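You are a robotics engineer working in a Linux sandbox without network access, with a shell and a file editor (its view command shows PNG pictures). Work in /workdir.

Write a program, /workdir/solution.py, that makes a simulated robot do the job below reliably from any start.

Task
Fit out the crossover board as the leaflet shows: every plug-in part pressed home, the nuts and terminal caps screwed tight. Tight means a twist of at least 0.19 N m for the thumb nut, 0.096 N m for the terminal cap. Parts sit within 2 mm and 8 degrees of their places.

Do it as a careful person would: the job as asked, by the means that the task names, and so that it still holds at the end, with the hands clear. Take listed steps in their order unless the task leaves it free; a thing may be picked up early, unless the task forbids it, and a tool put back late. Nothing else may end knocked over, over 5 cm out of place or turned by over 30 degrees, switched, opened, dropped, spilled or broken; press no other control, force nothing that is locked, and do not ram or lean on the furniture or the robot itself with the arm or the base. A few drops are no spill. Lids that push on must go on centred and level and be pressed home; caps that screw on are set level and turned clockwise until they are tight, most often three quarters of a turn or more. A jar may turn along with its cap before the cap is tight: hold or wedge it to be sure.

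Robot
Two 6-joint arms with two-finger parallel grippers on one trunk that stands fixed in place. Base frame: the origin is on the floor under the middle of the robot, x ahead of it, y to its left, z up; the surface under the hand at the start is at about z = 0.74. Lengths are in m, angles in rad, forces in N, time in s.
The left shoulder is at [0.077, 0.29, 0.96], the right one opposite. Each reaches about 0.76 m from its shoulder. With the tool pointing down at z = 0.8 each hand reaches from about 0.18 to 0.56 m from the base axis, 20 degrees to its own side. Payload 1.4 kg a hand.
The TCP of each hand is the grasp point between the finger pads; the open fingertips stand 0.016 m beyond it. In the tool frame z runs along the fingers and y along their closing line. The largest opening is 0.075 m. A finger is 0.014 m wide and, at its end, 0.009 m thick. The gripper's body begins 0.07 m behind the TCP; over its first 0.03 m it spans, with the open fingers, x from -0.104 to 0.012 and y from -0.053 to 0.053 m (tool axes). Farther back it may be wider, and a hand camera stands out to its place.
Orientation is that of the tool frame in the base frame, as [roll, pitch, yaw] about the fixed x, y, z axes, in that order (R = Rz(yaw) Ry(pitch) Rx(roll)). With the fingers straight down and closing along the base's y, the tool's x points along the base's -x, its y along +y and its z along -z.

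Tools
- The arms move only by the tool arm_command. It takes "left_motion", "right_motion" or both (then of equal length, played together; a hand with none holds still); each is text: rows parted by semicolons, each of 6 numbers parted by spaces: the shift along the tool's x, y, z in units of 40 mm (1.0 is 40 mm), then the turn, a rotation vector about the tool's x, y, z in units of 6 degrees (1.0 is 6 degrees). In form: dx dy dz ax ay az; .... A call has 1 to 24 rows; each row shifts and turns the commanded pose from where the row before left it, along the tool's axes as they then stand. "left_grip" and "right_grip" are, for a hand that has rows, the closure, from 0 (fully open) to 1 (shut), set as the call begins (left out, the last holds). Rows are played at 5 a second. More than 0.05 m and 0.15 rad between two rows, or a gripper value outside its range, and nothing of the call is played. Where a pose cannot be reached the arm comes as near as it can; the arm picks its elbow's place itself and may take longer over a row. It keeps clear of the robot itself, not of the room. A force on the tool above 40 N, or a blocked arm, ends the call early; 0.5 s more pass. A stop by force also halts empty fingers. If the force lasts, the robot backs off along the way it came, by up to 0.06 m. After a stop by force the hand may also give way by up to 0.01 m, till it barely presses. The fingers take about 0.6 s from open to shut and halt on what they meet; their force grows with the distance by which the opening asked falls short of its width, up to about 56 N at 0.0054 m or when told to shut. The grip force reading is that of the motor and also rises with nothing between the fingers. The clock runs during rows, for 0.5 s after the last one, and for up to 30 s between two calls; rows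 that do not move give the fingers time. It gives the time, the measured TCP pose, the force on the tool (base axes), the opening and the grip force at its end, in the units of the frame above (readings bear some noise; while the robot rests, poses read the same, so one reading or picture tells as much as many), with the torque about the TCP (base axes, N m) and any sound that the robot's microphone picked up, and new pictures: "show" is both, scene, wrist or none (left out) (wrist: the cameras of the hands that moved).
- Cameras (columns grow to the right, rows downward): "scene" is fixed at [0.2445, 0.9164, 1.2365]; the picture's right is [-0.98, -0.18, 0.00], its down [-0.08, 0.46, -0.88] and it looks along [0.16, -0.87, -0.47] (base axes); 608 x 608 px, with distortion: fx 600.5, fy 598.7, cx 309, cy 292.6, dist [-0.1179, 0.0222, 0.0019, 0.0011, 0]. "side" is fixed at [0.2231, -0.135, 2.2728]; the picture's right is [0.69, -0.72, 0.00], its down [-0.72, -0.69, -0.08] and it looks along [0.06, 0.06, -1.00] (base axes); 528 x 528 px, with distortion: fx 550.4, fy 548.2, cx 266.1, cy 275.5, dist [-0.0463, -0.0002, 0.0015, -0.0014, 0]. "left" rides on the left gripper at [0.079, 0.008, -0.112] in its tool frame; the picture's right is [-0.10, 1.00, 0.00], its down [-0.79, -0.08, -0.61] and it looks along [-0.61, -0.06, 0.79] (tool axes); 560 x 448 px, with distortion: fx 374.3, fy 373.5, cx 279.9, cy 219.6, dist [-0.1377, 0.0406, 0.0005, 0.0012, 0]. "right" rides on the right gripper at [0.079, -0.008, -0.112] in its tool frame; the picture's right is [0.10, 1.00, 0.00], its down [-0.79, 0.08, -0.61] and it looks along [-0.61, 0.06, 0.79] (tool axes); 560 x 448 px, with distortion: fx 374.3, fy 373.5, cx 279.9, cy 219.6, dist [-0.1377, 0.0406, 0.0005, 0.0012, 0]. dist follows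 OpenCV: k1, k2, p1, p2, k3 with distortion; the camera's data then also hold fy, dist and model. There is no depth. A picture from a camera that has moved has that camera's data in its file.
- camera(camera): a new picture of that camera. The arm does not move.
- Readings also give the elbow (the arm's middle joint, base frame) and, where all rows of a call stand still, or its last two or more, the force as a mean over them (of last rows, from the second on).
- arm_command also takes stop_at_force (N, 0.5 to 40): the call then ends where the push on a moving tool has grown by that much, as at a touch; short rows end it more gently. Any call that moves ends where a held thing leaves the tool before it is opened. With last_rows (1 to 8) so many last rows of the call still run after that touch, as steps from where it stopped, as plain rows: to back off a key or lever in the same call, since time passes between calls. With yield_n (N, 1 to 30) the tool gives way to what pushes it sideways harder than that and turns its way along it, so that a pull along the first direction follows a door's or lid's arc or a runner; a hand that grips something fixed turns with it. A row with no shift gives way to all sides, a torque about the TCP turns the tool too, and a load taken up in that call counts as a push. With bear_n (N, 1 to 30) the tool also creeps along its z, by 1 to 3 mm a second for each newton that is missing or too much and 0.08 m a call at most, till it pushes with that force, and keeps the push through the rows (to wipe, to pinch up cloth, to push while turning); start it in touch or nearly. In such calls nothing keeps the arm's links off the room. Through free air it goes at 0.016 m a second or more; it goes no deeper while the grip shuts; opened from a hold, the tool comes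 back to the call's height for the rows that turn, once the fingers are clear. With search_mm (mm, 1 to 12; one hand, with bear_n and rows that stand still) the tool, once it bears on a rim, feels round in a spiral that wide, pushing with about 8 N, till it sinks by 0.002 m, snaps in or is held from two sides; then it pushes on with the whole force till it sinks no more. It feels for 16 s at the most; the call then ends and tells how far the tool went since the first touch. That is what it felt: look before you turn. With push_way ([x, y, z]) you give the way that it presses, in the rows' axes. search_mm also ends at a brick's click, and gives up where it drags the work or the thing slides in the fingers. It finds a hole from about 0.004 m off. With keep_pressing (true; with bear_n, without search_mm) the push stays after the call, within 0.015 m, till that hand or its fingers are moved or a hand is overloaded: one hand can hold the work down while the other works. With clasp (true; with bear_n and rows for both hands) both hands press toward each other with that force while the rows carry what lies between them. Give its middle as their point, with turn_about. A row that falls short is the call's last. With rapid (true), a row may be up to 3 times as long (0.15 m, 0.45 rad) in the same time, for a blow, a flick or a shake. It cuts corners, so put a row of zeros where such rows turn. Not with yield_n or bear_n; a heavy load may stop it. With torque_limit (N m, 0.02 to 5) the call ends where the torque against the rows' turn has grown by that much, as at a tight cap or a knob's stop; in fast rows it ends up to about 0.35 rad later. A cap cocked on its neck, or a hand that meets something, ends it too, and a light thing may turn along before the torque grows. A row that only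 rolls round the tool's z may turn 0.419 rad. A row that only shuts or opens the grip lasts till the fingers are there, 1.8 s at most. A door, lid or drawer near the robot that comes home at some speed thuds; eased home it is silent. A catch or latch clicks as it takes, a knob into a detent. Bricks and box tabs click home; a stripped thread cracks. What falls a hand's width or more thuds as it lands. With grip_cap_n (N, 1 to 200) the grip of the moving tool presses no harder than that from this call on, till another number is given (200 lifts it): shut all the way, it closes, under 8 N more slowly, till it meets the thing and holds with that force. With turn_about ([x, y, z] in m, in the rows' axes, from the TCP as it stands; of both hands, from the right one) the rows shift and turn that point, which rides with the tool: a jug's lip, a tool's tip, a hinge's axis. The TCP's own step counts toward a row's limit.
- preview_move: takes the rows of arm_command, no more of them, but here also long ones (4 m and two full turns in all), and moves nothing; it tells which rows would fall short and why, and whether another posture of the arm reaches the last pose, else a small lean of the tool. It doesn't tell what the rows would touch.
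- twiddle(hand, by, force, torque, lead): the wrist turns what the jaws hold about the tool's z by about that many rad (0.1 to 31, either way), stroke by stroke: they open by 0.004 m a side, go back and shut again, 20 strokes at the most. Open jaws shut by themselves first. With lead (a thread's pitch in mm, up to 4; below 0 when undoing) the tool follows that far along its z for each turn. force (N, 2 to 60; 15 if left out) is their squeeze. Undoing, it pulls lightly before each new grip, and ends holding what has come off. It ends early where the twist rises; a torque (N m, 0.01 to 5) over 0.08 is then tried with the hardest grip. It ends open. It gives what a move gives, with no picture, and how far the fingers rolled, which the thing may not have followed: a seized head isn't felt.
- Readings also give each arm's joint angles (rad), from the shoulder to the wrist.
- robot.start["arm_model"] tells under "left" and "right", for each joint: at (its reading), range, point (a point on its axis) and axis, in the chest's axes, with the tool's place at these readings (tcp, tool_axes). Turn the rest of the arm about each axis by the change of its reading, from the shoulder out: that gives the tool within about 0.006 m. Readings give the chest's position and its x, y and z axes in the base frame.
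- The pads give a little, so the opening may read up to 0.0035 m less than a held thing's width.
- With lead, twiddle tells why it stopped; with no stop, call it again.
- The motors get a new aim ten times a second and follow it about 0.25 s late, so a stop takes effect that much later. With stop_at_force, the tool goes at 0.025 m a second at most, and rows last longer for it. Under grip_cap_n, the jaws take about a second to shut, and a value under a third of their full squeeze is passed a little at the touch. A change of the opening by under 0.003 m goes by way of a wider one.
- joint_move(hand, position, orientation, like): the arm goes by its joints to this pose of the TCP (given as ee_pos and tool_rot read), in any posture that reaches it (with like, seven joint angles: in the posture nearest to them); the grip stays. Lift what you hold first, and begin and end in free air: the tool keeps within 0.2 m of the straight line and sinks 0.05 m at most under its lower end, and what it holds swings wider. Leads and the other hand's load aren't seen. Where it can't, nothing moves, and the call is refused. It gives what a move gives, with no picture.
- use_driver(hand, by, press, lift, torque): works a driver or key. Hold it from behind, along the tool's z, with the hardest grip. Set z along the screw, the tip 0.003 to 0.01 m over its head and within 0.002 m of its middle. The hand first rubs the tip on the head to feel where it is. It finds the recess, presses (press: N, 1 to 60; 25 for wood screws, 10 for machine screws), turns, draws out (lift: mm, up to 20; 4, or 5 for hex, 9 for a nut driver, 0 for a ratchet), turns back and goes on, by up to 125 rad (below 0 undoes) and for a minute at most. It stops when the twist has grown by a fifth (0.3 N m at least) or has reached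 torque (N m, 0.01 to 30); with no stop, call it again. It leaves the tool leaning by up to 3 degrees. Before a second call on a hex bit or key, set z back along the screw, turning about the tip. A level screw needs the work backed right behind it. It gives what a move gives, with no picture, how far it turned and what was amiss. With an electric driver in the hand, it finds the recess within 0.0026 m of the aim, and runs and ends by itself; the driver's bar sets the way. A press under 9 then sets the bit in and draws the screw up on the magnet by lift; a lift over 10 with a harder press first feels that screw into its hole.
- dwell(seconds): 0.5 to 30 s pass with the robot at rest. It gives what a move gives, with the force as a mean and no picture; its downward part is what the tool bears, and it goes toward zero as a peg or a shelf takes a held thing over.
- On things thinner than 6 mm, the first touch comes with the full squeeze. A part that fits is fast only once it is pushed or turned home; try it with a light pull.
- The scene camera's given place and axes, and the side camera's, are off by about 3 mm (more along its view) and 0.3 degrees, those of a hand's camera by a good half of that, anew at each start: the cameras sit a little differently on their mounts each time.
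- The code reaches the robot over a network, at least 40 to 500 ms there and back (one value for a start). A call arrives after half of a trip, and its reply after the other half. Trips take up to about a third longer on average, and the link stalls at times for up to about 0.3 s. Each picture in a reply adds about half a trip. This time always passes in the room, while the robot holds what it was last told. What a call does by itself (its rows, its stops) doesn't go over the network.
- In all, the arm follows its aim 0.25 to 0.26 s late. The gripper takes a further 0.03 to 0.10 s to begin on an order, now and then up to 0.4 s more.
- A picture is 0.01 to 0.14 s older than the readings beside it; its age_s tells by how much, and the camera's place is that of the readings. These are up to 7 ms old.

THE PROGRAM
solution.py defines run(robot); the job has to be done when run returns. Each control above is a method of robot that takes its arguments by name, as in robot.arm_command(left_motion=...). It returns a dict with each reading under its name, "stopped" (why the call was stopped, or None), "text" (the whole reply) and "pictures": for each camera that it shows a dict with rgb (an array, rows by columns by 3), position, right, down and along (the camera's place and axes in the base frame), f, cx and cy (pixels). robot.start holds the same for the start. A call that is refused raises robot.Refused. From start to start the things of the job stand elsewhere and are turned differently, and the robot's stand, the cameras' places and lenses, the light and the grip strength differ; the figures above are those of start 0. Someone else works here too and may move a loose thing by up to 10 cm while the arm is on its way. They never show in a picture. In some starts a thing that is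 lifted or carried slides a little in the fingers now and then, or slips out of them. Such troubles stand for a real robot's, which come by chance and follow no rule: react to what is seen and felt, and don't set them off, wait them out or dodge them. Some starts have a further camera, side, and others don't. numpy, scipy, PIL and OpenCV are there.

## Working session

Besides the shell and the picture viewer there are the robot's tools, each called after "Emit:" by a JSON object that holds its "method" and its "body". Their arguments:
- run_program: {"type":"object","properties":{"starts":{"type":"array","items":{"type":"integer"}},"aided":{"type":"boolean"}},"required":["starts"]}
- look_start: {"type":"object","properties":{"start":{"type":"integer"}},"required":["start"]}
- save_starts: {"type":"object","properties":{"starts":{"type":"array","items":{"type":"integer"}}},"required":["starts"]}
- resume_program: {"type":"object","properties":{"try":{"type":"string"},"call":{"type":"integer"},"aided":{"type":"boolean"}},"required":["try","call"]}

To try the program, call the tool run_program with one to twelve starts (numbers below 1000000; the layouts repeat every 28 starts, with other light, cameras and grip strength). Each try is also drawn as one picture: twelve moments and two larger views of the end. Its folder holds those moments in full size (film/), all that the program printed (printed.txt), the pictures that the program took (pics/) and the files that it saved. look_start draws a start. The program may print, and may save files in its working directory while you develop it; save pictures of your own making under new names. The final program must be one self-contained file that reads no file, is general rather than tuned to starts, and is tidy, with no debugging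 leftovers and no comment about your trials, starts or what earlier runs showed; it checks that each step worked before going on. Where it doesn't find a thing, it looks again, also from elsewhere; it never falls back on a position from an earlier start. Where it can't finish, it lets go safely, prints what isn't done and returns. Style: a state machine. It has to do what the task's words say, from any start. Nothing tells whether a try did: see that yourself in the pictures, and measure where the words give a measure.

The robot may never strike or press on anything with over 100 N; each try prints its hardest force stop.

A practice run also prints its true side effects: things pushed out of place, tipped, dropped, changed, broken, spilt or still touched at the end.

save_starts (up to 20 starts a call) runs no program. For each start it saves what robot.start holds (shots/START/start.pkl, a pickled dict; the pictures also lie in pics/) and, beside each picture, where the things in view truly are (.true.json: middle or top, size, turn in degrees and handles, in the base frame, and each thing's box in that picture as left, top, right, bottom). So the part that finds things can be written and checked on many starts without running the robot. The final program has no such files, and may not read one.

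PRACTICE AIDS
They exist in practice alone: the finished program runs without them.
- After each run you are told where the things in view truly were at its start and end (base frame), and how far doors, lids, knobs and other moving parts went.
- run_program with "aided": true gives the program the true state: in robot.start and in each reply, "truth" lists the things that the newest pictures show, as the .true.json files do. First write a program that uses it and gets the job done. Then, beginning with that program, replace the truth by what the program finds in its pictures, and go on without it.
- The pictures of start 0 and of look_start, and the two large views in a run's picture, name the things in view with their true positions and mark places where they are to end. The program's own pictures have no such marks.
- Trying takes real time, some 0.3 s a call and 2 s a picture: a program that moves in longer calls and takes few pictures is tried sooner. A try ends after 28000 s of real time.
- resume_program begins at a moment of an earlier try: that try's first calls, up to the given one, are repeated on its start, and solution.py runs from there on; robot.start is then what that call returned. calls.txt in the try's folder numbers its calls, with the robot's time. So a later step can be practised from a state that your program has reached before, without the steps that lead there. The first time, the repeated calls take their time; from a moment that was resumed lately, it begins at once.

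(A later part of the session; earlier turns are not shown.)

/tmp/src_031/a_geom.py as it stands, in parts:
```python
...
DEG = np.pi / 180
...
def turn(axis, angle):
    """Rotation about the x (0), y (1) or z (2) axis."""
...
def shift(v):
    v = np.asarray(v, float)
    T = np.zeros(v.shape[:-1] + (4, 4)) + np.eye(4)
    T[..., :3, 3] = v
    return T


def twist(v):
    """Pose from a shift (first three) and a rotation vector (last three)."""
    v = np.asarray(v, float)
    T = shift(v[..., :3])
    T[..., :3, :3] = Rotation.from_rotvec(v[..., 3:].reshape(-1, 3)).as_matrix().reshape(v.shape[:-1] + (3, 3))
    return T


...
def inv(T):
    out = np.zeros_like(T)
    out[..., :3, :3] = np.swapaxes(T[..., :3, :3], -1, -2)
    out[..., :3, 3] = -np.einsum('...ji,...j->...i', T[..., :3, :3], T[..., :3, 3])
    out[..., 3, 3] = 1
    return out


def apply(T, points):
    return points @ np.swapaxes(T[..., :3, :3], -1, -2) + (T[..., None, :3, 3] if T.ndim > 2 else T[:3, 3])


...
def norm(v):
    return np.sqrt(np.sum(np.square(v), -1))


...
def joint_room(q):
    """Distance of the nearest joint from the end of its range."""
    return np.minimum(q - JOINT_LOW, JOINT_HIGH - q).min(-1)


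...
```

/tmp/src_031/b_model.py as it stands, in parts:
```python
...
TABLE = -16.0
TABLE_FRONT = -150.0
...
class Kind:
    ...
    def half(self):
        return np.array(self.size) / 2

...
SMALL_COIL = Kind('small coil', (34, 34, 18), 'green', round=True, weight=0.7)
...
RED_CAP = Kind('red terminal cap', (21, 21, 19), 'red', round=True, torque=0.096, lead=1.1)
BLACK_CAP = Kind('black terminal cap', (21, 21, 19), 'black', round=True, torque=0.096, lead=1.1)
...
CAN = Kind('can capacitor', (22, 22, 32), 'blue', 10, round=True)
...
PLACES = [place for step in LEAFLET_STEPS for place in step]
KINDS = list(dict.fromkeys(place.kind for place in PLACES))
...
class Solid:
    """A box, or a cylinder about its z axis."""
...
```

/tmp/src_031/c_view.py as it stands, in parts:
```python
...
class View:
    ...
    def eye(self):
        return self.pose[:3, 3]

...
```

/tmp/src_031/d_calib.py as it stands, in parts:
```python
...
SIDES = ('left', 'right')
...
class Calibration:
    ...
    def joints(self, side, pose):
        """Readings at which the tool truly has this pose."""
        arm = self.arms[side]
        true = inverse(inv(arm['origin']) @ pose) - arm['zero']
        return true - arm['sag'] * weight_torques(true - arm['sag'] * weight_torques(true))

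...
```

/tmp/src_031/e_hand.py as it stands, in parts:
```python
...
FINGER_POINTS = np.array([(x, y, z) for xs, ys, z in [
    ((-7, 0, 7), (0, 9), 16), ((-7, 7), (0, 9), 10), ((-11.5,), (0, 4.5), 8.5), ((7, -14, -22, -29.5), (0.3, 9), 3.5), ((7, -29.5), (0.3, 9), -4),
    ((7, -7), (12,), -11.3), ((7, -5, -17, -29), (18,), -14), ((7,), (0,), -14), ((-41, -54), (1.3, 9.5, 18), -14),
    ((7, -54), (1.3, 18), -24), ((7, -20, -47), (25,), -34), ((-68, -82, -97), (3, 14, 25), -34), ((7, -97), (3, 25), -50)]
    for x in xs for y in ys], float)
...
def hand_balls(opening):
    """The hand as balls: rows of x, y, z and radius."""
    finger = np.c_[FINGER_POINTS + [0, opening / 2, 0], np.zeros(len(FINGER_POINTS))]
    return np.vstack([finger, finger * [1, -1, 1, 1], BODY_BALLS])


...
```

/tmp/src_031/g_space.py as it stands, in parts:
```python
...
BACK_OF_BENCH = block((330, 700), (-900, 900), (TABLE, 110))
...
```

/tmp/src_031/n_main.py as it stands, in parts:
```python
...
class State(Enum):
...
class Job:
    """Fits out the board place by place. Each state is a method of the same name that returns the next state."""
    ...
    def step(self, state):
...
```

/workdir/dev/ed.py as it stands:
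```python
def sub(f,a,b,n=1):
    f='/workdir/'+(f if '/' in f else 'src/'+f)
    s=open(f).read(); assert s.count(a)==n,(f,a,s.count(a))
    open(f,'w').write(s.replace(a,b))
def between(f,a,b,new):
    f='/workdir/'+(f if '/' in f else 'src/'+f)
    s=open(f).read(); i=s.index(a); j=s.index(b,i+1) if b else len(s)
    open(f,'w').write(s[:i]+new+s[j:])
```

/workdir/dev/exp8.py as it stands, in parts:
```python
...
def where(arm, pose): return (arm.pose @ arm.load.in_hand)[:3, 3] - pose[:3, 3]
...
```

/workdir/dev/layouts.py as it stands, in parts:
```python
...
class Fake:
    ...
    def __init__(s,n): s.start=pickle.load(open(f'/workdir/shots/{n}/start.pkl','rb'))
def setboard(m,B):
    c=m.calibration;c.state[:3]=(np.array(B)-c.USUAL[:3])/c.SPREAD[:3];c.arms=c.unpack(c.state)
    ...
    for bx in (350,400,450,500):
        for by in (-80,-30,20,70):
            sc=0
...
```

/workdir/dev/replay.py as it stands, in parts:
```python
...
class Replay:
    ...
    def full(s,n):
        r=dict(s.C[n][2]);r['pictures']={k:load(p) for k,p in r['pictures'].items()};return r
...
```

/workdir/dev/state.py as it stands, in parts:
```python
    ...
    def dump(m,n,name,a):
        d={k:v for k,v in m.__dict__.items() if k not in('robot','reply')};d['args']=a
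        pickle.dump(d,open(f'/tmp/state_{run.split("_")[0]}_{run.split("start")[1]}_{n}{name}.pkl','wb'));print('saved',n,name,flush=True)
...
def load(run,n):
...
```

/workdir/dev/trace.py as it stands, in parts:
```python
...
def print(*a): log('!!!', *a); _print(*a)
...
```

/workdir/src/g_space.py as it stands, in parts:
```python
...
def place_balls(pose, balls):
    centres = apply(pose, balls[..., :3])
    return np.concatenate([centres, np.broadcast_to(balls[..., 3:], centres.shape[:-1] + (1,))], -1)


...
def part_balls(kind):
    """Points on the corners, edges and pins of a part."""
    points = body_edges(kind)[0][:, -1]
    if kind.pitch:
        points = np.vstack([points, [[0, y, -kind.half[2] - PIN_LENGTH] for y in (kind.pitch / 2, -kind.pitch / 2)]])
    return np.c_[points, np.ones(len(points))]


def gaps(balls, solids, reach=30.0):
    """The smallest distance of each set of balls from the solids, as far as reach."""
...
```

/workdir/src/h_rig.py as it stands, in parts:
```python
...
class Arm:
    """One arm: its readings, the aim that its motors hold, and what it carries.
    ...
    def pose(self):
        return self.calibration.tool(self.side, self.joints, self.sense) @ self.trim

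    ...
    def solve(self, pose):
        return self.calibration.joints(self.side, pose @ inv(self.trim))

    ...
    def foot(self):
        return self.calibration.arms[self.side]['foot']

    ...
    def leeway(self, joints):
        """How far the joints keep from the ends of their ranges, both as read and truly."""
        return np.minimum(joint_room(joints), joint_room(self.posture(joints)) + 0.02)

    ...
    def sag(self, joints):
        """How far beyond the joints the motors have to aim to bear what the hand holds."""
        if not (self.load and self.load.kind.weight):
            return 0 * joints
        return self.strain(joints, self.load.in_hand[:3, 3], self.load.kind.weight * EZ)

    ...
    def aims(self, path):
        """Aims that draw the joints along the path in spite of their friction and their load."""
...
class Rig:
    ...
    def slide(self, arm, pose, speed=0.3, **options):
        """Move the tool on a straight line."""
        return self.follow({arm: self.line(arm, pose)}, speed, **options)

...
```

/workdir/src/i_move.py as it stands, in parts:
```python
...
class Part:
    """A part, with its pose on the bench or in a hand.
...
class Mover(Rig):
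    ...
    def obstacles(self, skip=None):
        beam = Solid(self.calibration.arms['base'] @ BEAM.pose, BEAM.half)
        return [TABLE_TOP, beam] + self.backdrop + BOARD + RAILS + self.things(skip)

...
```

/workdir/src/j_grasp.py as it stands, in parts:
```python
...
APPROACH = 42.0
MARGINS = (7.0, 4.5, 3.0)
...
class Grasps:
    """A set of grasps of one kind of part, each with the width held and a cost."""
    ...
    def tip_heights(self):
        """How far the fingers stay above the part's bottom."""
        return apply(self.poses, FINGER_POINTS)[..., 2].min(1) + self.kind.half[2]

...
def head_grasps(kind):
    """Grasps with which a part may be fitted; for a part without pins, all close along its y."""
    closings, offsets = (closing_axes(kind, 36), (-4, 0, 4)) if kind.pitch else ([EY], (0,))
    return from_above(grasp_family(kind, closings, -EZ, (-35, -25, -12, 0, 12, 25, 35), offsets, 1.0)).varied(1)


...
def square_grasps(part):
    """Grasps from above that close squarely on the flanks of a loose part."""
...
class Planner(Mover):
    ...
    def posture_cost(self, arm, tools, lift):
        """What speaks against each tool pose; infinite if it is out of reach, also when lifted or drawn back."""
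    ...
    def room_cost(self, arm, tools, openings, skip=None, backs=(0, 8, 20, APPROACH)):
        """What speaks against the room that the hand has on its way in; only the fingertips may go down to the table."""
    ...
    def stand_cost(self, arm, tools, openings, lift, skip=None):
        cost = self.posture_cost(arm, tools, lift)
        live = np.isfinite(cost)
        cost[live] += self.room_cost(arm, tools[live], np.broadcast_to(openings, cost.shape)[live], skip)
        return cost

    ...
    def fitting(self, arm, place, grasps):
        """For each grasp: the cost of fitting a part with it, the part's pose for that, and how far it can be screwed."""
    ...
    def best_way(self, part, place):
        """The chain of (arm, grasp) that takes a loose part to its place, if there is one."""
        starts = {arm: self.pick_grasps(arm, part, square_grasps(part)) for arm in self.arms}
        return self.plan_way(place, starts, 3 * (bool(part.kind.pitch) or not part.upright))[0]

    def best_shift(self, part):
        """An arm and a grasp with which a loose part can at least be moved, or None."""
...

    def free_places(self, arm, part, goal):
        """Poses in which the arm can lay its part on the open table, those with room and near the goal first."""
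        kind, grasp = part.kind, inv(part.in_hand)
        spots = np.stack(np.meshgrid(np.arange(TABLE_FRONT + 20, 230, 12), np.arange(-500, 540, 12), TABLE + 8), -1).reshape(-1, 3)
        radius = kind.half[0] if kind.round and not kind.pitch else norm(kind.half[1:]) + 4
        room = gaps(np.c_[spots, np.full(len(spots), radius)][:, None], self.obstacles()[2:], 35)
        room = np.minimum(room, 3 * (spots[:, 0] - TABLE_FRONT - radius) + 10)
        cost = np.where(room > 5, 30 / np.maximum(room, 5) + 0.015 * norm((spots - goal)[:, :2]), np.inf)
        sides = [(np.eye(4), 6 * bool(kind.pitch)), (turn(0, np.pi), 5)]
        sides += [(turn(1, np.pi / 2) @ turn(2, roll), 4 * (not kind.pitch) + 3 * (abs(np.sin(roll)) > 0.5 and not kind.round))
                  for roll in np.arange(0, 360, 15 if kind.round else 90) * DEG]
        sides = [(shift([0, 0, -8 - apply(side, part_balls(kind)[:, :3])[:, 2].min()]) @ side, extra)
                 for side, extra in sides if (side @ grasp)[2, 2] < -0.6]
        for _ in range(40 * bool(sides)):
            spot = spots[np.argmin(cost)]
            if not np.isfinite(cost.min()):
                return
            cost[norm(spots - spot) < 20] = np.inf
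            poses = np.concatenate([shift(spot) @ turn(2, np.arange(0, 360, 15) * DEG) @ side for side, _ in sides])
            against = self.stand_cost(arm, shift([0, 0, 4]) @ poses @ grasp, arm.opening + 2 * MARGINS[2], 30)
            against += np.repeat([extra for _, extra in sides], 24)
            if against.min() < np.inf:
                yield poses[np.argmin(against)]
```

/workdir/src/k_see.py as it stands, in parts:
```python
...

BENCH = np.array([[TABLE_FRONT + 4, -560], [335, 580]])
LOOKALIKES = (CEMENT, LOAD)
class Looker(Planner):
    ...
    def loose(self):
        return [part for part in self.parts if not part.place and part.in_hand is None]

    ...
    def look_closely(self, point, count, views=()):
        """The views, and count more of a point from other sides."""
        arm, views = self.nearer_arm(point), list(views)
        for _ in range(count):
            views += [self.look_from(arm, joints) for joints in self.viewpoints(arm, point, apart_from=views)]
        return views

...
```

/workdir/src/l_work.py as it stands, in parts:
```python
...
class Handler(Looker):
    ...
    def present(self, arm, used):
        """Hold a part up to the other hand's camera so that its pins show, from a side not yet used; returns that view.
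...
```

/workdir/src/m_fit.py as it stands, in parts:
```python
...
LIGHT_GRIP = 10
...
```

```bash
cd /workdir; sed -i 's/\[335, 580\]\]/[335, 595]]/' src/k_see.py; cat > dev/plansim.py <<'E'
"""Runs the state machine on the 28 layouts with ideal motion and noisy 'measurements': tests the planning alone."""
import sys;sys.path[:0]=['/workdir/dev','/workdir/src']
from layouts import *
import n_main,l_work,m_fit,k_see,time,traceback
np.set_printoptions(precision=2,suppress=True,linewidth=200)
NAMED={k.name:k for k in KINDS}
L=pickle.load(open('/workdir/dev/layouts.pkl','rb'))
VERBOSE='-v' in sys.argv
class Dummy: eye=np.array([0,0,500.])
class Sim(Fitter):
    def call(s,tool,**a): return dict(stopped=None,text='')
    def anchor(s,arm): pass
    def play(s,aims,grips=None,hold=0,show='none',expected=(),**o):
        s.calls+=1
        for arm,rows in aims.items():
            arm.aim=rows[-1];arm.joints=rows[-1]-arm.sag(rows[-1]);s.low=min(s.low,joint_room(rows).min())
        for arm,op in (grips or {}).items(): arm.opening=op if op>0 else s.width-1.4
        return dict(stopped='torque grew' if o.get('grip_cap_n')==LIGHT_GRIP and s.rng.random()<0.5 else None,text='')
    def aims_exact(s): pass
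    def press(s,*a,**k): pass
    def settle(s,arm,pose): arm.joints=arm.aim=arm.solve(pose);return np.zeros(3)
    def picture(s,*a): return None
    def look(s,arm,reply=None): d=Dummy();d.eye=(arm.pose@arm.mount)[:3,3];return d
    def take(s,arm,part,widths,*a,**k): s.width=widths[1];super().take(arm,part,widths,*a,**k);s.jiggle(arm)
    def jiggle(s,arm): arm.load.in_hand=twist(s.rng.normal(0,1,6)*[.8,0,.8,0,.7*DEG,0])@arm.load.in_hand
    def check_hold(s,*a,**k): return 0.8
    def examine(s,arm):
        for _ in range(2 if arm.load.kind is CAN else 1): s.present(arm,[])
        p=arm.load
        if p.kind is CAN and not getattr(p,'rolled',0): p.in_hand=p.in_hand@turn(2,s.rng.uniform(0,np.pi));p.rolled=1
        p.pins_known=p.steady=True
    def inspect(s,part): 
        v=s.look_closely(part.pose[:3,3],2);part.sure=True
        if not v: s.note('NO VIEW')
        return True
    def confirm(s,*a): return True
    def find_way_in(s,arm,place,pose): s.slide(arm,shift([0,0,4*bool(place.kind.torque)])@pose@inv(arm.load.in_hand))
    def wrench(s,*a): return True
    def screw_down(s,part): s.width=part.kind.size[0];return super().screw_down(part)
    def note(s,*a): s.notes.append(' '.join(map(str,a)))
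Arm.aims=lambda arm,path: path+arm.sag(path)
l_work.refit=lambda kind,view,pose,*a,**k:(pose,0.8)
l_work.likeness=lambda *a:1
def rest(kind,t,B,rng):
    c=1000*np.array(t['centre'])-B
    if not kind.pitch: return shift(c)
    tilt=t['tilt']*DEG;sgn=rng.choice([-1,1])
    P=turn(2,t['yaw']*DEG-np.pi/2)@turn(1,sgn*tilt)
    return shift(c+P[:3,2]*4)@P
def run(s,seed=0):
    bx,by,leaf,T=L[s];rng=np.random.default_rng(1000*seed+s)
    job=Job.__new__(Job);n_main.Fitter=Sim;job.__init__(Fake(s));m=job.rig;m.rng,m.calls,m.low,m.notes=rng,0,9,[]
    m.random=np.random.default_rng(seed)
    setboard(m,[bx,by,756]);m.calibration.sightings={k:[1] for k in SIDES}
    if s in(23,26): leaf=shift([240,-30,leaf[2,3]])
    m.backdrop=[BACK_OF_BENCH,Solid(leaf@shift([57,0,140]),[62,216,165])]
    m.parts=[Part(NAMED[t['name']],rest(NAMED[t['name']],t,[bx,by,756],rng)) for t in T]
    for kind in (RED_CAP,BLACK_CAP):
        while True:
            c=np.array([rng.uniform(-130,200),rng.uniform(-500,-100),TABLE+9.5])
            if gaps(np.array([[*c,11]]),m.obstacles()[1:])>12: break
        m.parts.append(Part(kind,shift(c)))
    for p in m.parts: p.pins_known=p.kind is not CAN and rng.random()<.8;p.steady=True
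    job.surveyed=True;state=State.CHOOSE;count=Counter();t0=time.time();line=''
    n_main.print=lambda *a:m.note('!!',job.place and job.place.kind.name,*a)
    while state not in(State.END,State.REVIEW,State.FINISH):
        if state is State.LOCATE: line+=f'\n   {job.place.kind.name[:9]}:'
        if state.name in('PICK','SET_DOWN','FIT','EXAMINE'): line+=' '+state.name[:3].lower()
        n=job.passes;count[state.name]+=1
        if state is State.SEARCH: m.note('SEARCH');break
        state=job.step(state)
        if job.passes>n: line+=' pass';count['PASS']+=1
    print(f'{s:2d} done {len(job.done)} picks {count["PICK"]} downs {count["SET_DOWN"]} passes {count["PASS"]} calls {m.calls} room {m.low:.2f} cpu {time.time()-t0:.0f}',dict(Counter(m.notes)),line if VERBOSE else '',flush=True)
    return job
if __name__=='__main__':
    seed=int(([a[2:] for a in sys.argv if a[:2]=='-s']+[0])[0])
    for s in [int(a) for a in sys.argv[1:] if a.isdigit()] or range(28):
        try: run(s,seed)
        except Exception: print(s,traceback.format_exc())
E
export OMP_NUM_THREADS=1 OPENBLAS_NUM_THREADS=1; (timeout 560 python dev/plansim.py $(seq 0 13) > /tmp/ps_a.txt 2>&1 &  timeout 560 python dev/plansim.py $(seq 14 27) > /tmp/ps_b.txt 2>&1; wait); cat /tmp/ps_a.txt /tmp/ps_b.txt | cut -c1-420
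```

```text
 0 done 18 picks 19 downs 1 passes 9 calls 331 room 0.05 cpu 17 {} 
 1 done 18 picks 19 downs 1 passes 9 calls 325 room 0.04 cpu 11 {} 
 2 done 18 picks 20 downs 2 passes 11 calls 350 room 0.01 cpu 19 {} 
 3 done 18 picks 18 downs 0 passes 10 calls 313 room 0.01 cpu 15 {} 
 4 done 18 picks 20 downs 2 passes 11 calls 350 room 0.00 cpu 30 {} 
 5 done 18 picks 19 downs 1 passes 10 calls 328 room 0.02 cpu 18 {} 
 6 done 16 picks 28 downs 0 passes 10 calls 318 room 0.02 cpu 48 {'!! small coil PICK: the small coil cannot be reached': 12} 
 7 done 18 picks 21 downs 3 passes 11 calls 358 room 0.05 cpu 19 {} 
 8 done 18 picks 20 downs 2 passes 10 calls 337 room 0.05 cpu 21 {} 
 9 done 18 picks 19 downs 1 passes 10 calls 338 room 0.02 cpu 21 {} 
10 done 16 picks 40 downs 0 passes 10 calls 329 room 0.02 cpu 91 {'!! thumb nut PICK: the thumb nut cannot be reached': 24} 
11 done 18 picks 18 downs 0 passes 10 calls 310 room 0.01 cpu 19 {} 
12 done 18 picks 19 downs 1 passes 10 calls 329 room 0.01 cpu 22 {} 
13 done 18 picks 20 downs 2 passes 10 calls 338 room 0.00 cpu 24 {} 
14 done 18 picks 18 downs 0 passes 10 calls 319 room 0.03 cpu 16 {} 
15 done 18 picks 19 downs 1 passes 11 calls 335 room 0.00 cpu 18 {} 
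16 done 18 picks 18 downs 0 passes 14 calls 359 room 0.06 cpu 16 {} 
17 done 18 picks 19 downs 1 passes 10 calls 342 room 0.01 cpu 19 {} 
18 done 0 picks 1 downs 8 passes 0 calls 16 room 0.06 cpu 3 {'!! large coil SET_DOWN: there is no room for the large coil': 8} 
19 done 18 picks 18 downs 1 passes 10 calls 316 room 0.02 cpu 19 {'!! cement resistor SET_DOWN: there is no room for the cement resistor': 1} 
20 done 18 picks 18 downs 0 passes 9 calls 306 room 0.02 cpu 20 {} 
21 done 18 picks 19 downs 1 passes 10 calls 334 room 0.02 cpu 23 {} 
22 done 18 picks 20 downs 2 passes 10 calls 341 room 0.03 cpu 27 {} 
23 done 18 picks 21 downs 3 passes 13 calls 373 room 0.08 cpu 23 {} 
24 done 18 picks 18 downs 0 passes 10 calls 321 room 0.02 cpu 15 {} 
25 done 18 picks 18 downs 0 passes 10 calls 312 room 0.02 cpu 19 {} 
26 done 18 picks 19 downs 1 passes 10 calls 335 room 0.01 cpu 17 {} 
27 done 18 picks 18 downs 0 passes 10 calls 324 room 0.02 cpu 14 {} 
```

```bash
cd /workdir; cat > dev/t101.py <<'E'
from plansim import *
def upto(s,word,seed=0,nth=1):
    class Stop(BaseException): pass
    old=Sim.note;box=[]
    def note(m,*a):
        if word in ' '.join(map(str,a)):
            box.append(m)
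            if len(box)>=nth: raise Stop()
    Sim.note=note;o=Job.step;J=[]
    def step(j,st): J[:]=[j];return o(j,st)
    Job.step=step
    try: run(s,seed)
    except Stop: pass
    Sim.note,Job.step=old,o
    return J[0],J[0].rig
if __name__=='__main__':
  for s in (6,10):
    j,m=upto(s,'cannot be reached');kind=j.place.kind
    for p in m.loose():
        if p.kind is kind:
            print(s,p.kind.name,p.pose[:3,3],'base',apply(inv(m.calibration.arms['base']),p.pose[:3,3]),[(q.kind.name,(q.pose-p.pose)[:3,3].round()) for q in m.parts if q is not p and norm((q.pose-p.pose)[:3,3])<60])
            for arm in m.arms:
                g=square_grasps(p);c=m.posture_cost(arm,p.pose@g.poses,30);J=m.calibration.joints(arm.side,p.pose@g.poses)
                ok=np.isfinite(c);print('  ',arm.side,len(g),ok.sum(),'best leeway',arm.leeway(J).max().round(2),'room ok',np.isfinite(m.room_cost(arm,p.pose@g.poses[ok],g.width[ok]+6,p)).sum() if ok.any() else 0)
  for s in (18,19):
    j,m=upto(s,'no room');arm=m.holder;p=arm.load;g=Grasps(p.kind,inv(p.in_hand)[None])
    print(s,arm.side,p.kind.name,'tips',g.tip_heights(),'z',g.poses[0,:3,2],'closing',g.poses[0,:3,1],arm.pose[:3,3])
E
python dev/t101.py
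```

```text
6 small coil [ 306. -270.   -7.] base [ 706. -350.  749.] []
   left 2304 0 best leeway -2.09 room ok 0
   right 2304 24 best leeway 0.46 room ok 0
10 thumb nut [ -27. -144.  -10.] base [323. -74. 746.] []
   left 1056 611 best leeway 1.2 room ok 0
   right 1056 685 best leeway 1.04 room ok 0
10 thumb nut [160.   8. -10.] base [510.  78. 746.] []
   left 1056 464 best leeway 1.25 room ok 370
   right 1056 26 best leeway 1.01 room ok 26
18 right large coil tips [4.42] z [ 0.48  0.13 -0.87] closing [-0.26  0.97  0.  ] [ 114.27 -277.47   35.86]
19 left cement resistor tips [8.2] z [-0.98  0.19  0.03] closing [ 0.   -0.16  0.99] [118.38 120.95  33.54]
```

```bash
cd /workdir; sed -i 's/for by in (-80,-30,20,70):/for by in (-130,-80,-30,20,70,120):/' dev/layouts.py; python dev/layouts.py | cut -c1-70 | awk '$3>70 || $3<-80'; ls /tmp/state_031_6* 2>/dev/null; timeout 300 python dev/state.py 031_start6 50 2>&1 | tail -1; python - <<'E'
import sys;sys.path[:0]=['/workdir/dev','/workdir/src']
import state,numpy as np,pickle
from n_main import *
np.set_printoptions(precision=2,suppress=True,linewidth=200)
m=state.load('031_start6',50);print(m.leaflet)
L=pickle.load(open('dev/layouts.pkl','rb'));L[6]=(*L[6][:2],m.leaflet,L[6][3]);pickle.dump(L,open('dev/layouts.pkl','wb'))
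m.backdrop[0]=BACK_OF_BENCH
p=Part(SMALL_COIL,shift([306,-270,-7]));arm=m.arms[1]
g=square_grasps(p);T=p.pose@g.poses
J=m.calibration.joints(arm.side,np.stack([T,shift([0,0,30])@T,T@shift([0,0,-APPROACH])]));lw=arm.leeway(J)
print((lw>0.04).sum(1),(lw.min(0)>0.04).sum())
c=m.posture_cost(arm,T,30);ok=np.isfinite(c)
r=m.room_cost(arm,T[ok],g.width[ok]+6,p)
for k in np.argsort(c[ok]+r)[:6]: print(T[ok][k,:3,2],T[ok][k,:3,1],c[ok][k],r[k],J[0][ok][k],lw[:,ok][:,k])
print(m.best_way(p,PLACES[2]) is not None,m.best_shift(p) is not None)
E
sed -n '/^def leaflet_probes/,/^def search_leaflet/p' src/c_view.py | head -40
```

```text
10 350 120 [233. -45.] 5 x -97.0 161.0 y -495.0 526.0 tilts [0, 90, 12
16 450 120 [241. -49.] 1 x -126.0 180.0 y -380.0 498.0 tilts [0, 90, 1
saved 50 
[[  0.87   0.03   0.49 216.8 ]
 [ -0.03   1.    -0.02  -1.2 ]
 [ -0.49   0.     0.87 -16.  ]
 [  0.     0.     0.     1.  ]]
[24 24 30] 24
[ 0.64 -0.   -0.77] [0. 1. 0.] 1.271348267041056 inf [-0.08  1.05  1.2  -0.   -0.02 -0.03] [0.42 0.39 0.71]
[ 0.56 -0.32 -0.77] [0.5  0.87 0.  ] 1.5364481621043482 inf [-0.    1.1   1.09  0.13  0.36  0.44] [0.17 0.11 0.53]
[ 0.62  0.17 -0.77] [-0.26  0.97  0.  ] 1.324147912781375 inf [-0.12  1.08  1.14  0.07 -0.21 -0.27] [0.29 0.26 0.62]
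[ 0.62 -0.17 -0.77] [0.26 0.97 0.  ] 1.2797391885218836 inf [-0.04  1.06  1.19  0.02  0.18  0.2 ] [0.39 0.36 0.69]
[ 0.64 -0.   -0.77] [0. 1. 0.] 1.2737724053111195 inf [-0.08  1.05  1.2  -0.   -0.02 -0.03] [0.41 0.38 0.71]
[ 0.56 -0.32 -0.77] [0.5  0.87 0.  ] 1.6129260736594309 inf [-0.    1.1   1.08  0.13  0.36  0.44] [0.15 0.09 0.53]
False True
def leaflet_probes():
    """Pairs of points on a picture of the leaflet and on the white paper beside it, with their weights."""
    pairs, weights = [], []
    for y, z, half_y, half_z, weight in LEAFLET_PANELS:
        for a, b in ((1, 0), (-1, 0), (0.5, 1), (-0.5, -1), (0.5, -1)):
            edge, out = np.array([0, y + a * half_y, z + b * half_z]), np.array([0, int(a), b])
            if abs(edge[1]) < 195:
                pairs.append([edge - 14 * out, edge + 9 * out])
                weights.append(weight)
    return np.array(pairs), np.array(weights)


def search_leaflet(views, low, high):
```

```bash
cd /workdir; cat > /tmp/e4.py <<'E'
import sys;sys.path.insert(0,'/workdir/dev')
from ed import *
between('j_grasp.py','    def free_places(',None,'''    def free_places(self, arm, part, goal):
        """Poses in which the arm can let its part go on the open table, those with room and near the goal first."""
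        kind, grasp = part.kind, inv(part.in_hand)
        spots = np.stack(np.meshgrid(np.arange(TABLE_FRONT + 20, 230, 12), np.arange(-500, 540, 12), TABLE + 8), -1).reshape(-1, 3)
        radius = kind.half[0] if kind.round and not kind.pitch else norm(kind.half[1:]) + 4
        room = gaps(np.c_[spots, np.full(len(spots), radius)][:, None], self.obstacles()[2:], 35)
        room = np.minimum(room, 3 * (spots[:, 0] - TABLE_FRONT - radius) + 10)
        stretch = np.maximum(norm((spots - arm.foot[:3, 3])[:, :2]) - 480, 0)
        cost = np.where(room > 5, 30 / np.maximum(room, 5) + 0.015 * norm((spots - goal)[:, :2]) + 0.03 * stretch, np.inf)
        sides = [(np.eye(4), 6 * bool(kind.pitch)), (turn(0, np.pi), 5)]
        sides += [(turn(1, np.pi / 2) @ turn(2, roll), 4 * (not kind.pitch) + 3 * (abs(np.sin(roll)) > 0.5 and not kind.round))
                  for roll in np.arange(0, 360, 15 if kind.round else 90) * DEG]
        fingers, options = place_balls(grasp, hand_balls(arm.opening + 2 * MARGINS[2]))[:2 * len(FINGER_POINTS), :3], []
        for side, extra in sides:
            bottom, tips = (apply(side, points)[:, 2].min() for points in (part_balls(kind)[:, :3], fingers))
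            drop = max(bottom - tips + 1.5, 0)
            if (side @ grasp)[2, 2] < -0.6 and drop < 15:
                options += [(shift([0, 0, drop - bottom - 8]) @ turn(2, yaw) @ side, extra + drop / 2) for yaw in np.arange(0, 360, 15) * DEG]
        for _ in range(80 * bool(options)):
            spot = spots[np.argmin(cost)]
            if not np.isfinite(cost.min()):
                return
            cost[norm(spots - spot) < 20] = np.inf
            poses = shift(spot) @ np.array([pose for pose, _ in options])
            against = self.stand_cost(arm, shift([0, 0, 2]) @ poses @ grasp, arm.opening + 2 * MARGINS[2], 30)
            against += [extra for _, extra in options]
            if against.min() < np.inf:
                yield poses[np.argmin(against)]
''')
sub('dev/plansim.py',"setboard(m,[bx,by,756]);","m.calibration.state[4:]=rng.normal(0,.6,60);setboard(m,[bx,by,756]);")
E
python /tmp/e4.py; cat > dev/t102.py <<'E'
from plansim import *
old=Sim.plan_way
def pw(m,place,starts,most=3):
    way,cost=old(m,place,starts,most)
    if not place.kind.pitch and len(starts)==2 and not getattr(m,'quiet',0):
        g=head_grasps(place.kind);least={a.side[0]:float(np.min(g.cost+m.fitting(a,place,g)[0]).round(1)) for a in m.arms}
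        picks={a.side[0]:float(starts[a].cost.min(initial=np.inf).round(1)) for a in m.arms}
        s=''
        if way:
            a,gr=way[0];c,p,sp=m.fitting(a,place,Grasps(place.kind,gr[None]));J=a.solve(shift([0,0,place.lift+15])@p[0]@gr)
            s=f'{a.side[0]} cost {cost:.1f} fit {c[0]:.1f} tilt {np.arccos(-gr[2,2])/DEG:.0f} leeway {a.leeway(J):.2f} elbow {J[2]:.2f} span {sp[0]:.1f}'
        print('    ',place.kind.name[:6],place.y,'least',least,'picks',picks,s)
    return way,cost
Sim.plan_way=pw
la=Sim.lay_aside
def lay(m,*a): m.quiet=1;la(m,*a);m.quiet=0
Sim.lay_aside=lay
n_main.PLACES=PLACES[:8]
for s in map(int,sys.argv[1:]): run(s)
E
python dev/t102.py 0 1 4 7 18 9 2>&1 | cut -c1-200
```

```text
     large  105 least {'l': 0.7, 'r': 0.9} picks {'l': inf, 'r': 1.0} r cost 1.7 fit 0.6 tilt 11 leeway 0.24 elbow 0.73 span 0.0
     medium 20 least {'l': 0.8, 'r': 0.8} picks {'l': inf, 'r': 1.2} r cost 1.6 fit 0.4 tilt 5 leeway 0.40 elbow 1.10 span 0.0
     small  -55 least {'l': 1.6, 'r': 0.9} picks {'l': 1.5, 'r': 1.5} r cost 1.8 fit 0.3 tilt 0 leeway 0.53 elbow 1.38 span 0.0
     thumb  105 least {'l': 3.6, 'r': 6.4} picks {'l': inf, 'r': 1.6} r cost 7.7 fit 5.3 tilt 20 leeway 0.31 elbow 0.75 span 1.8
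     thumb  20 least {'l': 4.3, 'r': 3.9} picks {'l': 5.0, 'r': 1.6} r cost 4.4 fit 2.8 tilt 5 leeway 0.36 elbow 1.06 span 3.5
     thumb  -55 least {'l': 7.2, 'r': 3.5} picks {'l': 6.4, 'r': 1.6} r cost 4.2 fit 2.6 tilt 0 leeway 0.53 elbow 1.37 span 3.5
     red te -124 least {'l': 9.3, 'r': 3.0} picks {'l': inf, 'r': 1.3} r cost 3.8 fit 2.5 tilt 0 leeway 0.62 elbow 1.51 span 3.5
     black  -124 least {'l': 6.1, 'r': 3.0} picks {'l': inf, 'r': 1.3} r cost 3.8 fit 2.5 tilt 0 leeway 0.72 elbow 1.80 span 3.5
 0 done 8 picks 8 downs 0 passes 0 calls 135 room 0.07 cpu 3 {} 
     large  105 least {'l': 0.7, 'r': 1.8} picks {'l': inf, 'r': 1.0} r cost 3.9 fit 1.6 tilt 40 leeway 0.64 elbow 1.00 span 0.0
     medium 20 least {'l': 0.8, 'r': 1.4} picks {'l': inf, 'r': 1.2} r cost 2.5 fit 0.9 tilt 20 leeway 0.13 elbow 0.76 span 0.0
     small  -55 least {'l': 1.6, 'r': 1.0} picks {'l': inf, 'r': 1.7} r cost 2.4 fit 0.6 tilt 20 leeway 0.76 elbow 1.12 span 0.0
     thumb  105 least {'l': 3.9, 'r': 13.2} picks {'l': 3.1, 'r': 1.6} l cost 7.1 fit 3.7 tilt 30 leeway 0.34 elbow 1.07 span 3.3
     thumb  20 least {'l': 4.6, 'r': 7.9} picks {'l': inf, 'r': 1.6} r cost 8.8 fit 5.5 tilt 30 leeway 0.39 elbow 0.75 span 2.0
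     thumb  -55 least {'l': 7.2, 'r': 5.5} picks {'l': 7.4, 'r': 1.6} r cost 6.1 fit 3.7 tilt 20 leeway 0.42 elbow 0.83 span 2.6
     red te -124 least {'l': 8.5, 'r': 3.2} picks {'l': 3.0, 'r': 1.2} r cost 3.8 fit 2.6 tilt 5 leeway 0.31 elbow 1.00 span 3.5
     black  -124 least {'l': 5.9, 'r': 3.0} picks {'l': 4.3, 'r': 2.1} r cost 5.3 fit 2.9 tilt 20 leeway 0.25 elbow 1.31 span 3.5
 1 done 8 picks 8 downs 0 passes 0 calls 146 room 0.01 cpu 2 {} 
     large  105 least {'l': 0.9, 'r': 1.2} picks {'l': inf, 'r': 1.0} r cost 2.2 fit 0.8 tilt 20 leeway 0.31 elbow 0.67 span 0.0
     medium 20 least {'l': 1.4, 'r': 0.8} picks {'l': 6.0, 'r': 1.1} r cost 1.5 fit 0.4 tilt 0 leeway 0.26 elbow 0.82 span 0.0
     small  -55 least {'l': 2.5, 'r': 0.9} picks {'l': inf, 'r': 1.2} r cost 1.6 fit 0.4 tilt 0 leeway 0.40 elbow 1.10 span 0.0
     thumb  105 least {'l': 5.7, 'r': 7.3} picks {'l': 1.8, 'r': 1.9} l cost 6.6 fit 4.1 tilt 20 leeway 0.41 elbow 0.79 span 2.4
     thumb  20 least {'l': 8.2, 'r': 4.6} picks {'l': inf, 'r': 1.6} r cost 5.4 fit 3.6 tilt 11 leeway 0.24 elbow 0.71 span 3.0
     thumb  -55 least {'l': 14.9, 'r': 3.8} picks {'l': inf, 'r': 1.6} r cost 4.3 fit 2.7 tilt 5 leeway 0.39 elbow 1.06 span 3.5
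     red te -124 least {'l': inf, 'r': 3.0} picks {'l': inf, 'r': 2.1} r cost 5.5 fit 3.4 tilt 30 leeway 0.26 elbow 1.10 span 3.4
     black  -124 least {'l': inf, 'r': 3.0} picks {'l': 3.0, 'r': 1.2} r cost 3.7 fit 2.5 tilt 0 leeway 0.62 elbow 1.56 span 3.5
 4 done 8 picks 8 downs 0 passes 0 calls 135 room 0.01 cpu 2 {} 
     large  105 least {'l': 0.9, 'r': inf} picks {'l': inf, 'r': 1.0} r cost 5.0 fit 2.5 tilt 40 leeway 0.20 elbow 0.59 span 0.0
     medium 20 least {'l': 1.4, 'r': 1.9} picks {'l': inf, 'r': 1.9} r cost 3.1 fit 1.1 tilt 30 leeway 0.39 elbow 0.76 span 0.0
     small  -55 least {'l': 2.3, 'r': 1.6} picks {'l': 1.4, 'r': 1.4} r cost 2.8 fit 0.9 tilt 20 leeway 0.15 elbow 0.79 span 0.0
     thumb  105 least {'l': 5.9, 'r': inf} picks {'l': inf, 'r': 1.6} 
     thumb  105 least {'l': 5.9, 'r': inf} picks {'l': 1.8, 'r': 1.7} l cost 6.9 fit 4.5 tilt 20 leeway 0.39 elbow 0.75 span 2.2
     thumb  20 least {'l': 7.9, 'r': 9.9} picks {'l': inf, 'r': 5.9} r cost 12.7 fit 6.8 tilt 40 leeway 0.55 elbow 0.91 span 1.6
     thumb  -55 least {'l': 10.1, 'r': 7.4} picks {'l': inf, 'r': 1.7} r cost 8.7 fit 5.3 tilt 30 leeway 0.39 elbow 0.76 span 2.0
     red te -124 least {'l': inf, 'r': 4.8} picks {'l': inf, 'r': 1.2} r cost 6.2 fit 4.7 tilt 20 leeway 0.44 elbow 0.81 span 2.0
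     black  -124 least {'l': 8.9, 'r': 3.2} picks {'l': inf, 'r': 3.0} r cost 7.1 fit 4.1 tilt 40 leeway 0.45 elbow 1.12 span 3.0
 7 done 8 picks 9 downs 1 passes 0 calls 150 room 0.06 cpu 2 {} 
     large  105 least {'l': 0.8, 'r': inf} picks {'l': inf, 'r': 1.8} 
     large  105 least {'l': 0.8, 'r': inf} picks {'l': 2.4, 'r': 1.0} l cost 3.9 fit 1.5 tilt 40 leeway 1.10 elbow 1.79 span 0.0
     medium 20 least {'l': 1.0, 'r': 3.6} picks {'l': inf, 'r': 1.1} r cost 4.2 fit 1.6 tilt 40 leeway 0.50 elbow 0.86 span 0.0
     small  -55 least {'l': 1.6, 'r': 2.3} picks {'l': 1.7, 'r': 1.2} l cost 3.3 fit 1.1 tilt 30 leeway 0.75 elbow 1.34 span 0.0
     thumb  105 least {'l': 4.2, 'r': inf} picks {'l': inf, 'r': 1.6} 
     thumb  105 least {'l': 4.2, 'r': inf} picks {'l': 1.7, 'r': 1.7} l cost 4.9 fit 3.0 tilt 11 leeway 0.22 elbow 1.09 span 3.4
     thumb  20 least {'l': 5.9, 'r': inf} picks {'l': inf, 'r': 1.6} r cost 15.5 fit 10.4 tilt 40 leeway 0.26 elbow 0.62 span 1.0
     thumb  -55 least {'l': 7.5, 'r': 9.1} picks {'l': inf, 'r': 4.3} r cost 11.5 fit 6.2 tilt 40 leeway 0.40 elbow 0.76 span 1.8
     red te -124 least {'l': 9.0, 'r': 5.9} picks {'l': inf, 'r': 2.1} r cost 7.5 fit 5.4 tilt 30 leeway 0.44 elbow 0.80 span 1.8
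     black  -124 least {'l': 5.9, 'r': 3.9} picks {'l': inf, 'r': 1.3} r cost 5.0 fit 3.4 tilt 20 leeway 0.35 elbow 0.84 span 2.9
18 done 8 picks 10 downs 2 passes 0 calls 156 room 0.06 cpu 3 {} 
     large  105 least {'l': 0.7, 'r': 1.7} picks {'l': 1.8, 'r': 1.0} l cost 2.8 fit 1.0 tilt 30 leeway 0.97 elbow 2.04 span 0.0
     medium 20 least {'l': 0.7, 'r': 1.0} picks {'l': 1.9, 'r': 1.0} r cost 1.5 fit 0.4 tilt 5 leeway 0.25 elbow 0.75 span 0.0
     small  -55 least {'l': 0.9, 'r': 0.9} picks {'l': inf, 'r': 1.2} r cost 1.6 fit 0.4 tilt 0 leeway 0.43 elbow 1.16 span 0.0
     thumb  105 least {'l': 3.5, 'r': 9.4} picks {'l': 2.0, 'r': 1.9} l cost 4.7 fit 2.8 tilt 11 leeway 0.54 elbow 1.83 span 3.5
     thumb  20 least {'l': 3.5, 'r': 5.8} picks {'l': inf, 'r': 1.6} r cost 6.5 fit 4.1 tilt 20 leeway 0.37 elbow 0.76 span 2.5
     thumb  -55 least {'l': 3.5, 'r': 3.5} picks {'l': 1.6, 'r': 5.0} l cost 4.2 fit 2.6 tilt 0 leeway 0.52 elbow 1.39 span 3.5
     red te -124 least {'l': 3.2, 'r': 3.0} picks {'l': 1.2, 'r': 1.1} r cost 3.7 fit 2.5 tilt 0 leeway 0.55 elbow 1.40 span 3.5
     black  -124 least {'l': 3.0, 'r': 3.0} picks {'l': 3.4, 'r': 1.2} r cost 3.7 fit 2.5 tilt 5 leeway 0.63 elbow 1.68 span 3.5
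 9 done 8 picks 8 downs 0 passes 0 calls 141 room 0.02 cpu 3 {} 
```

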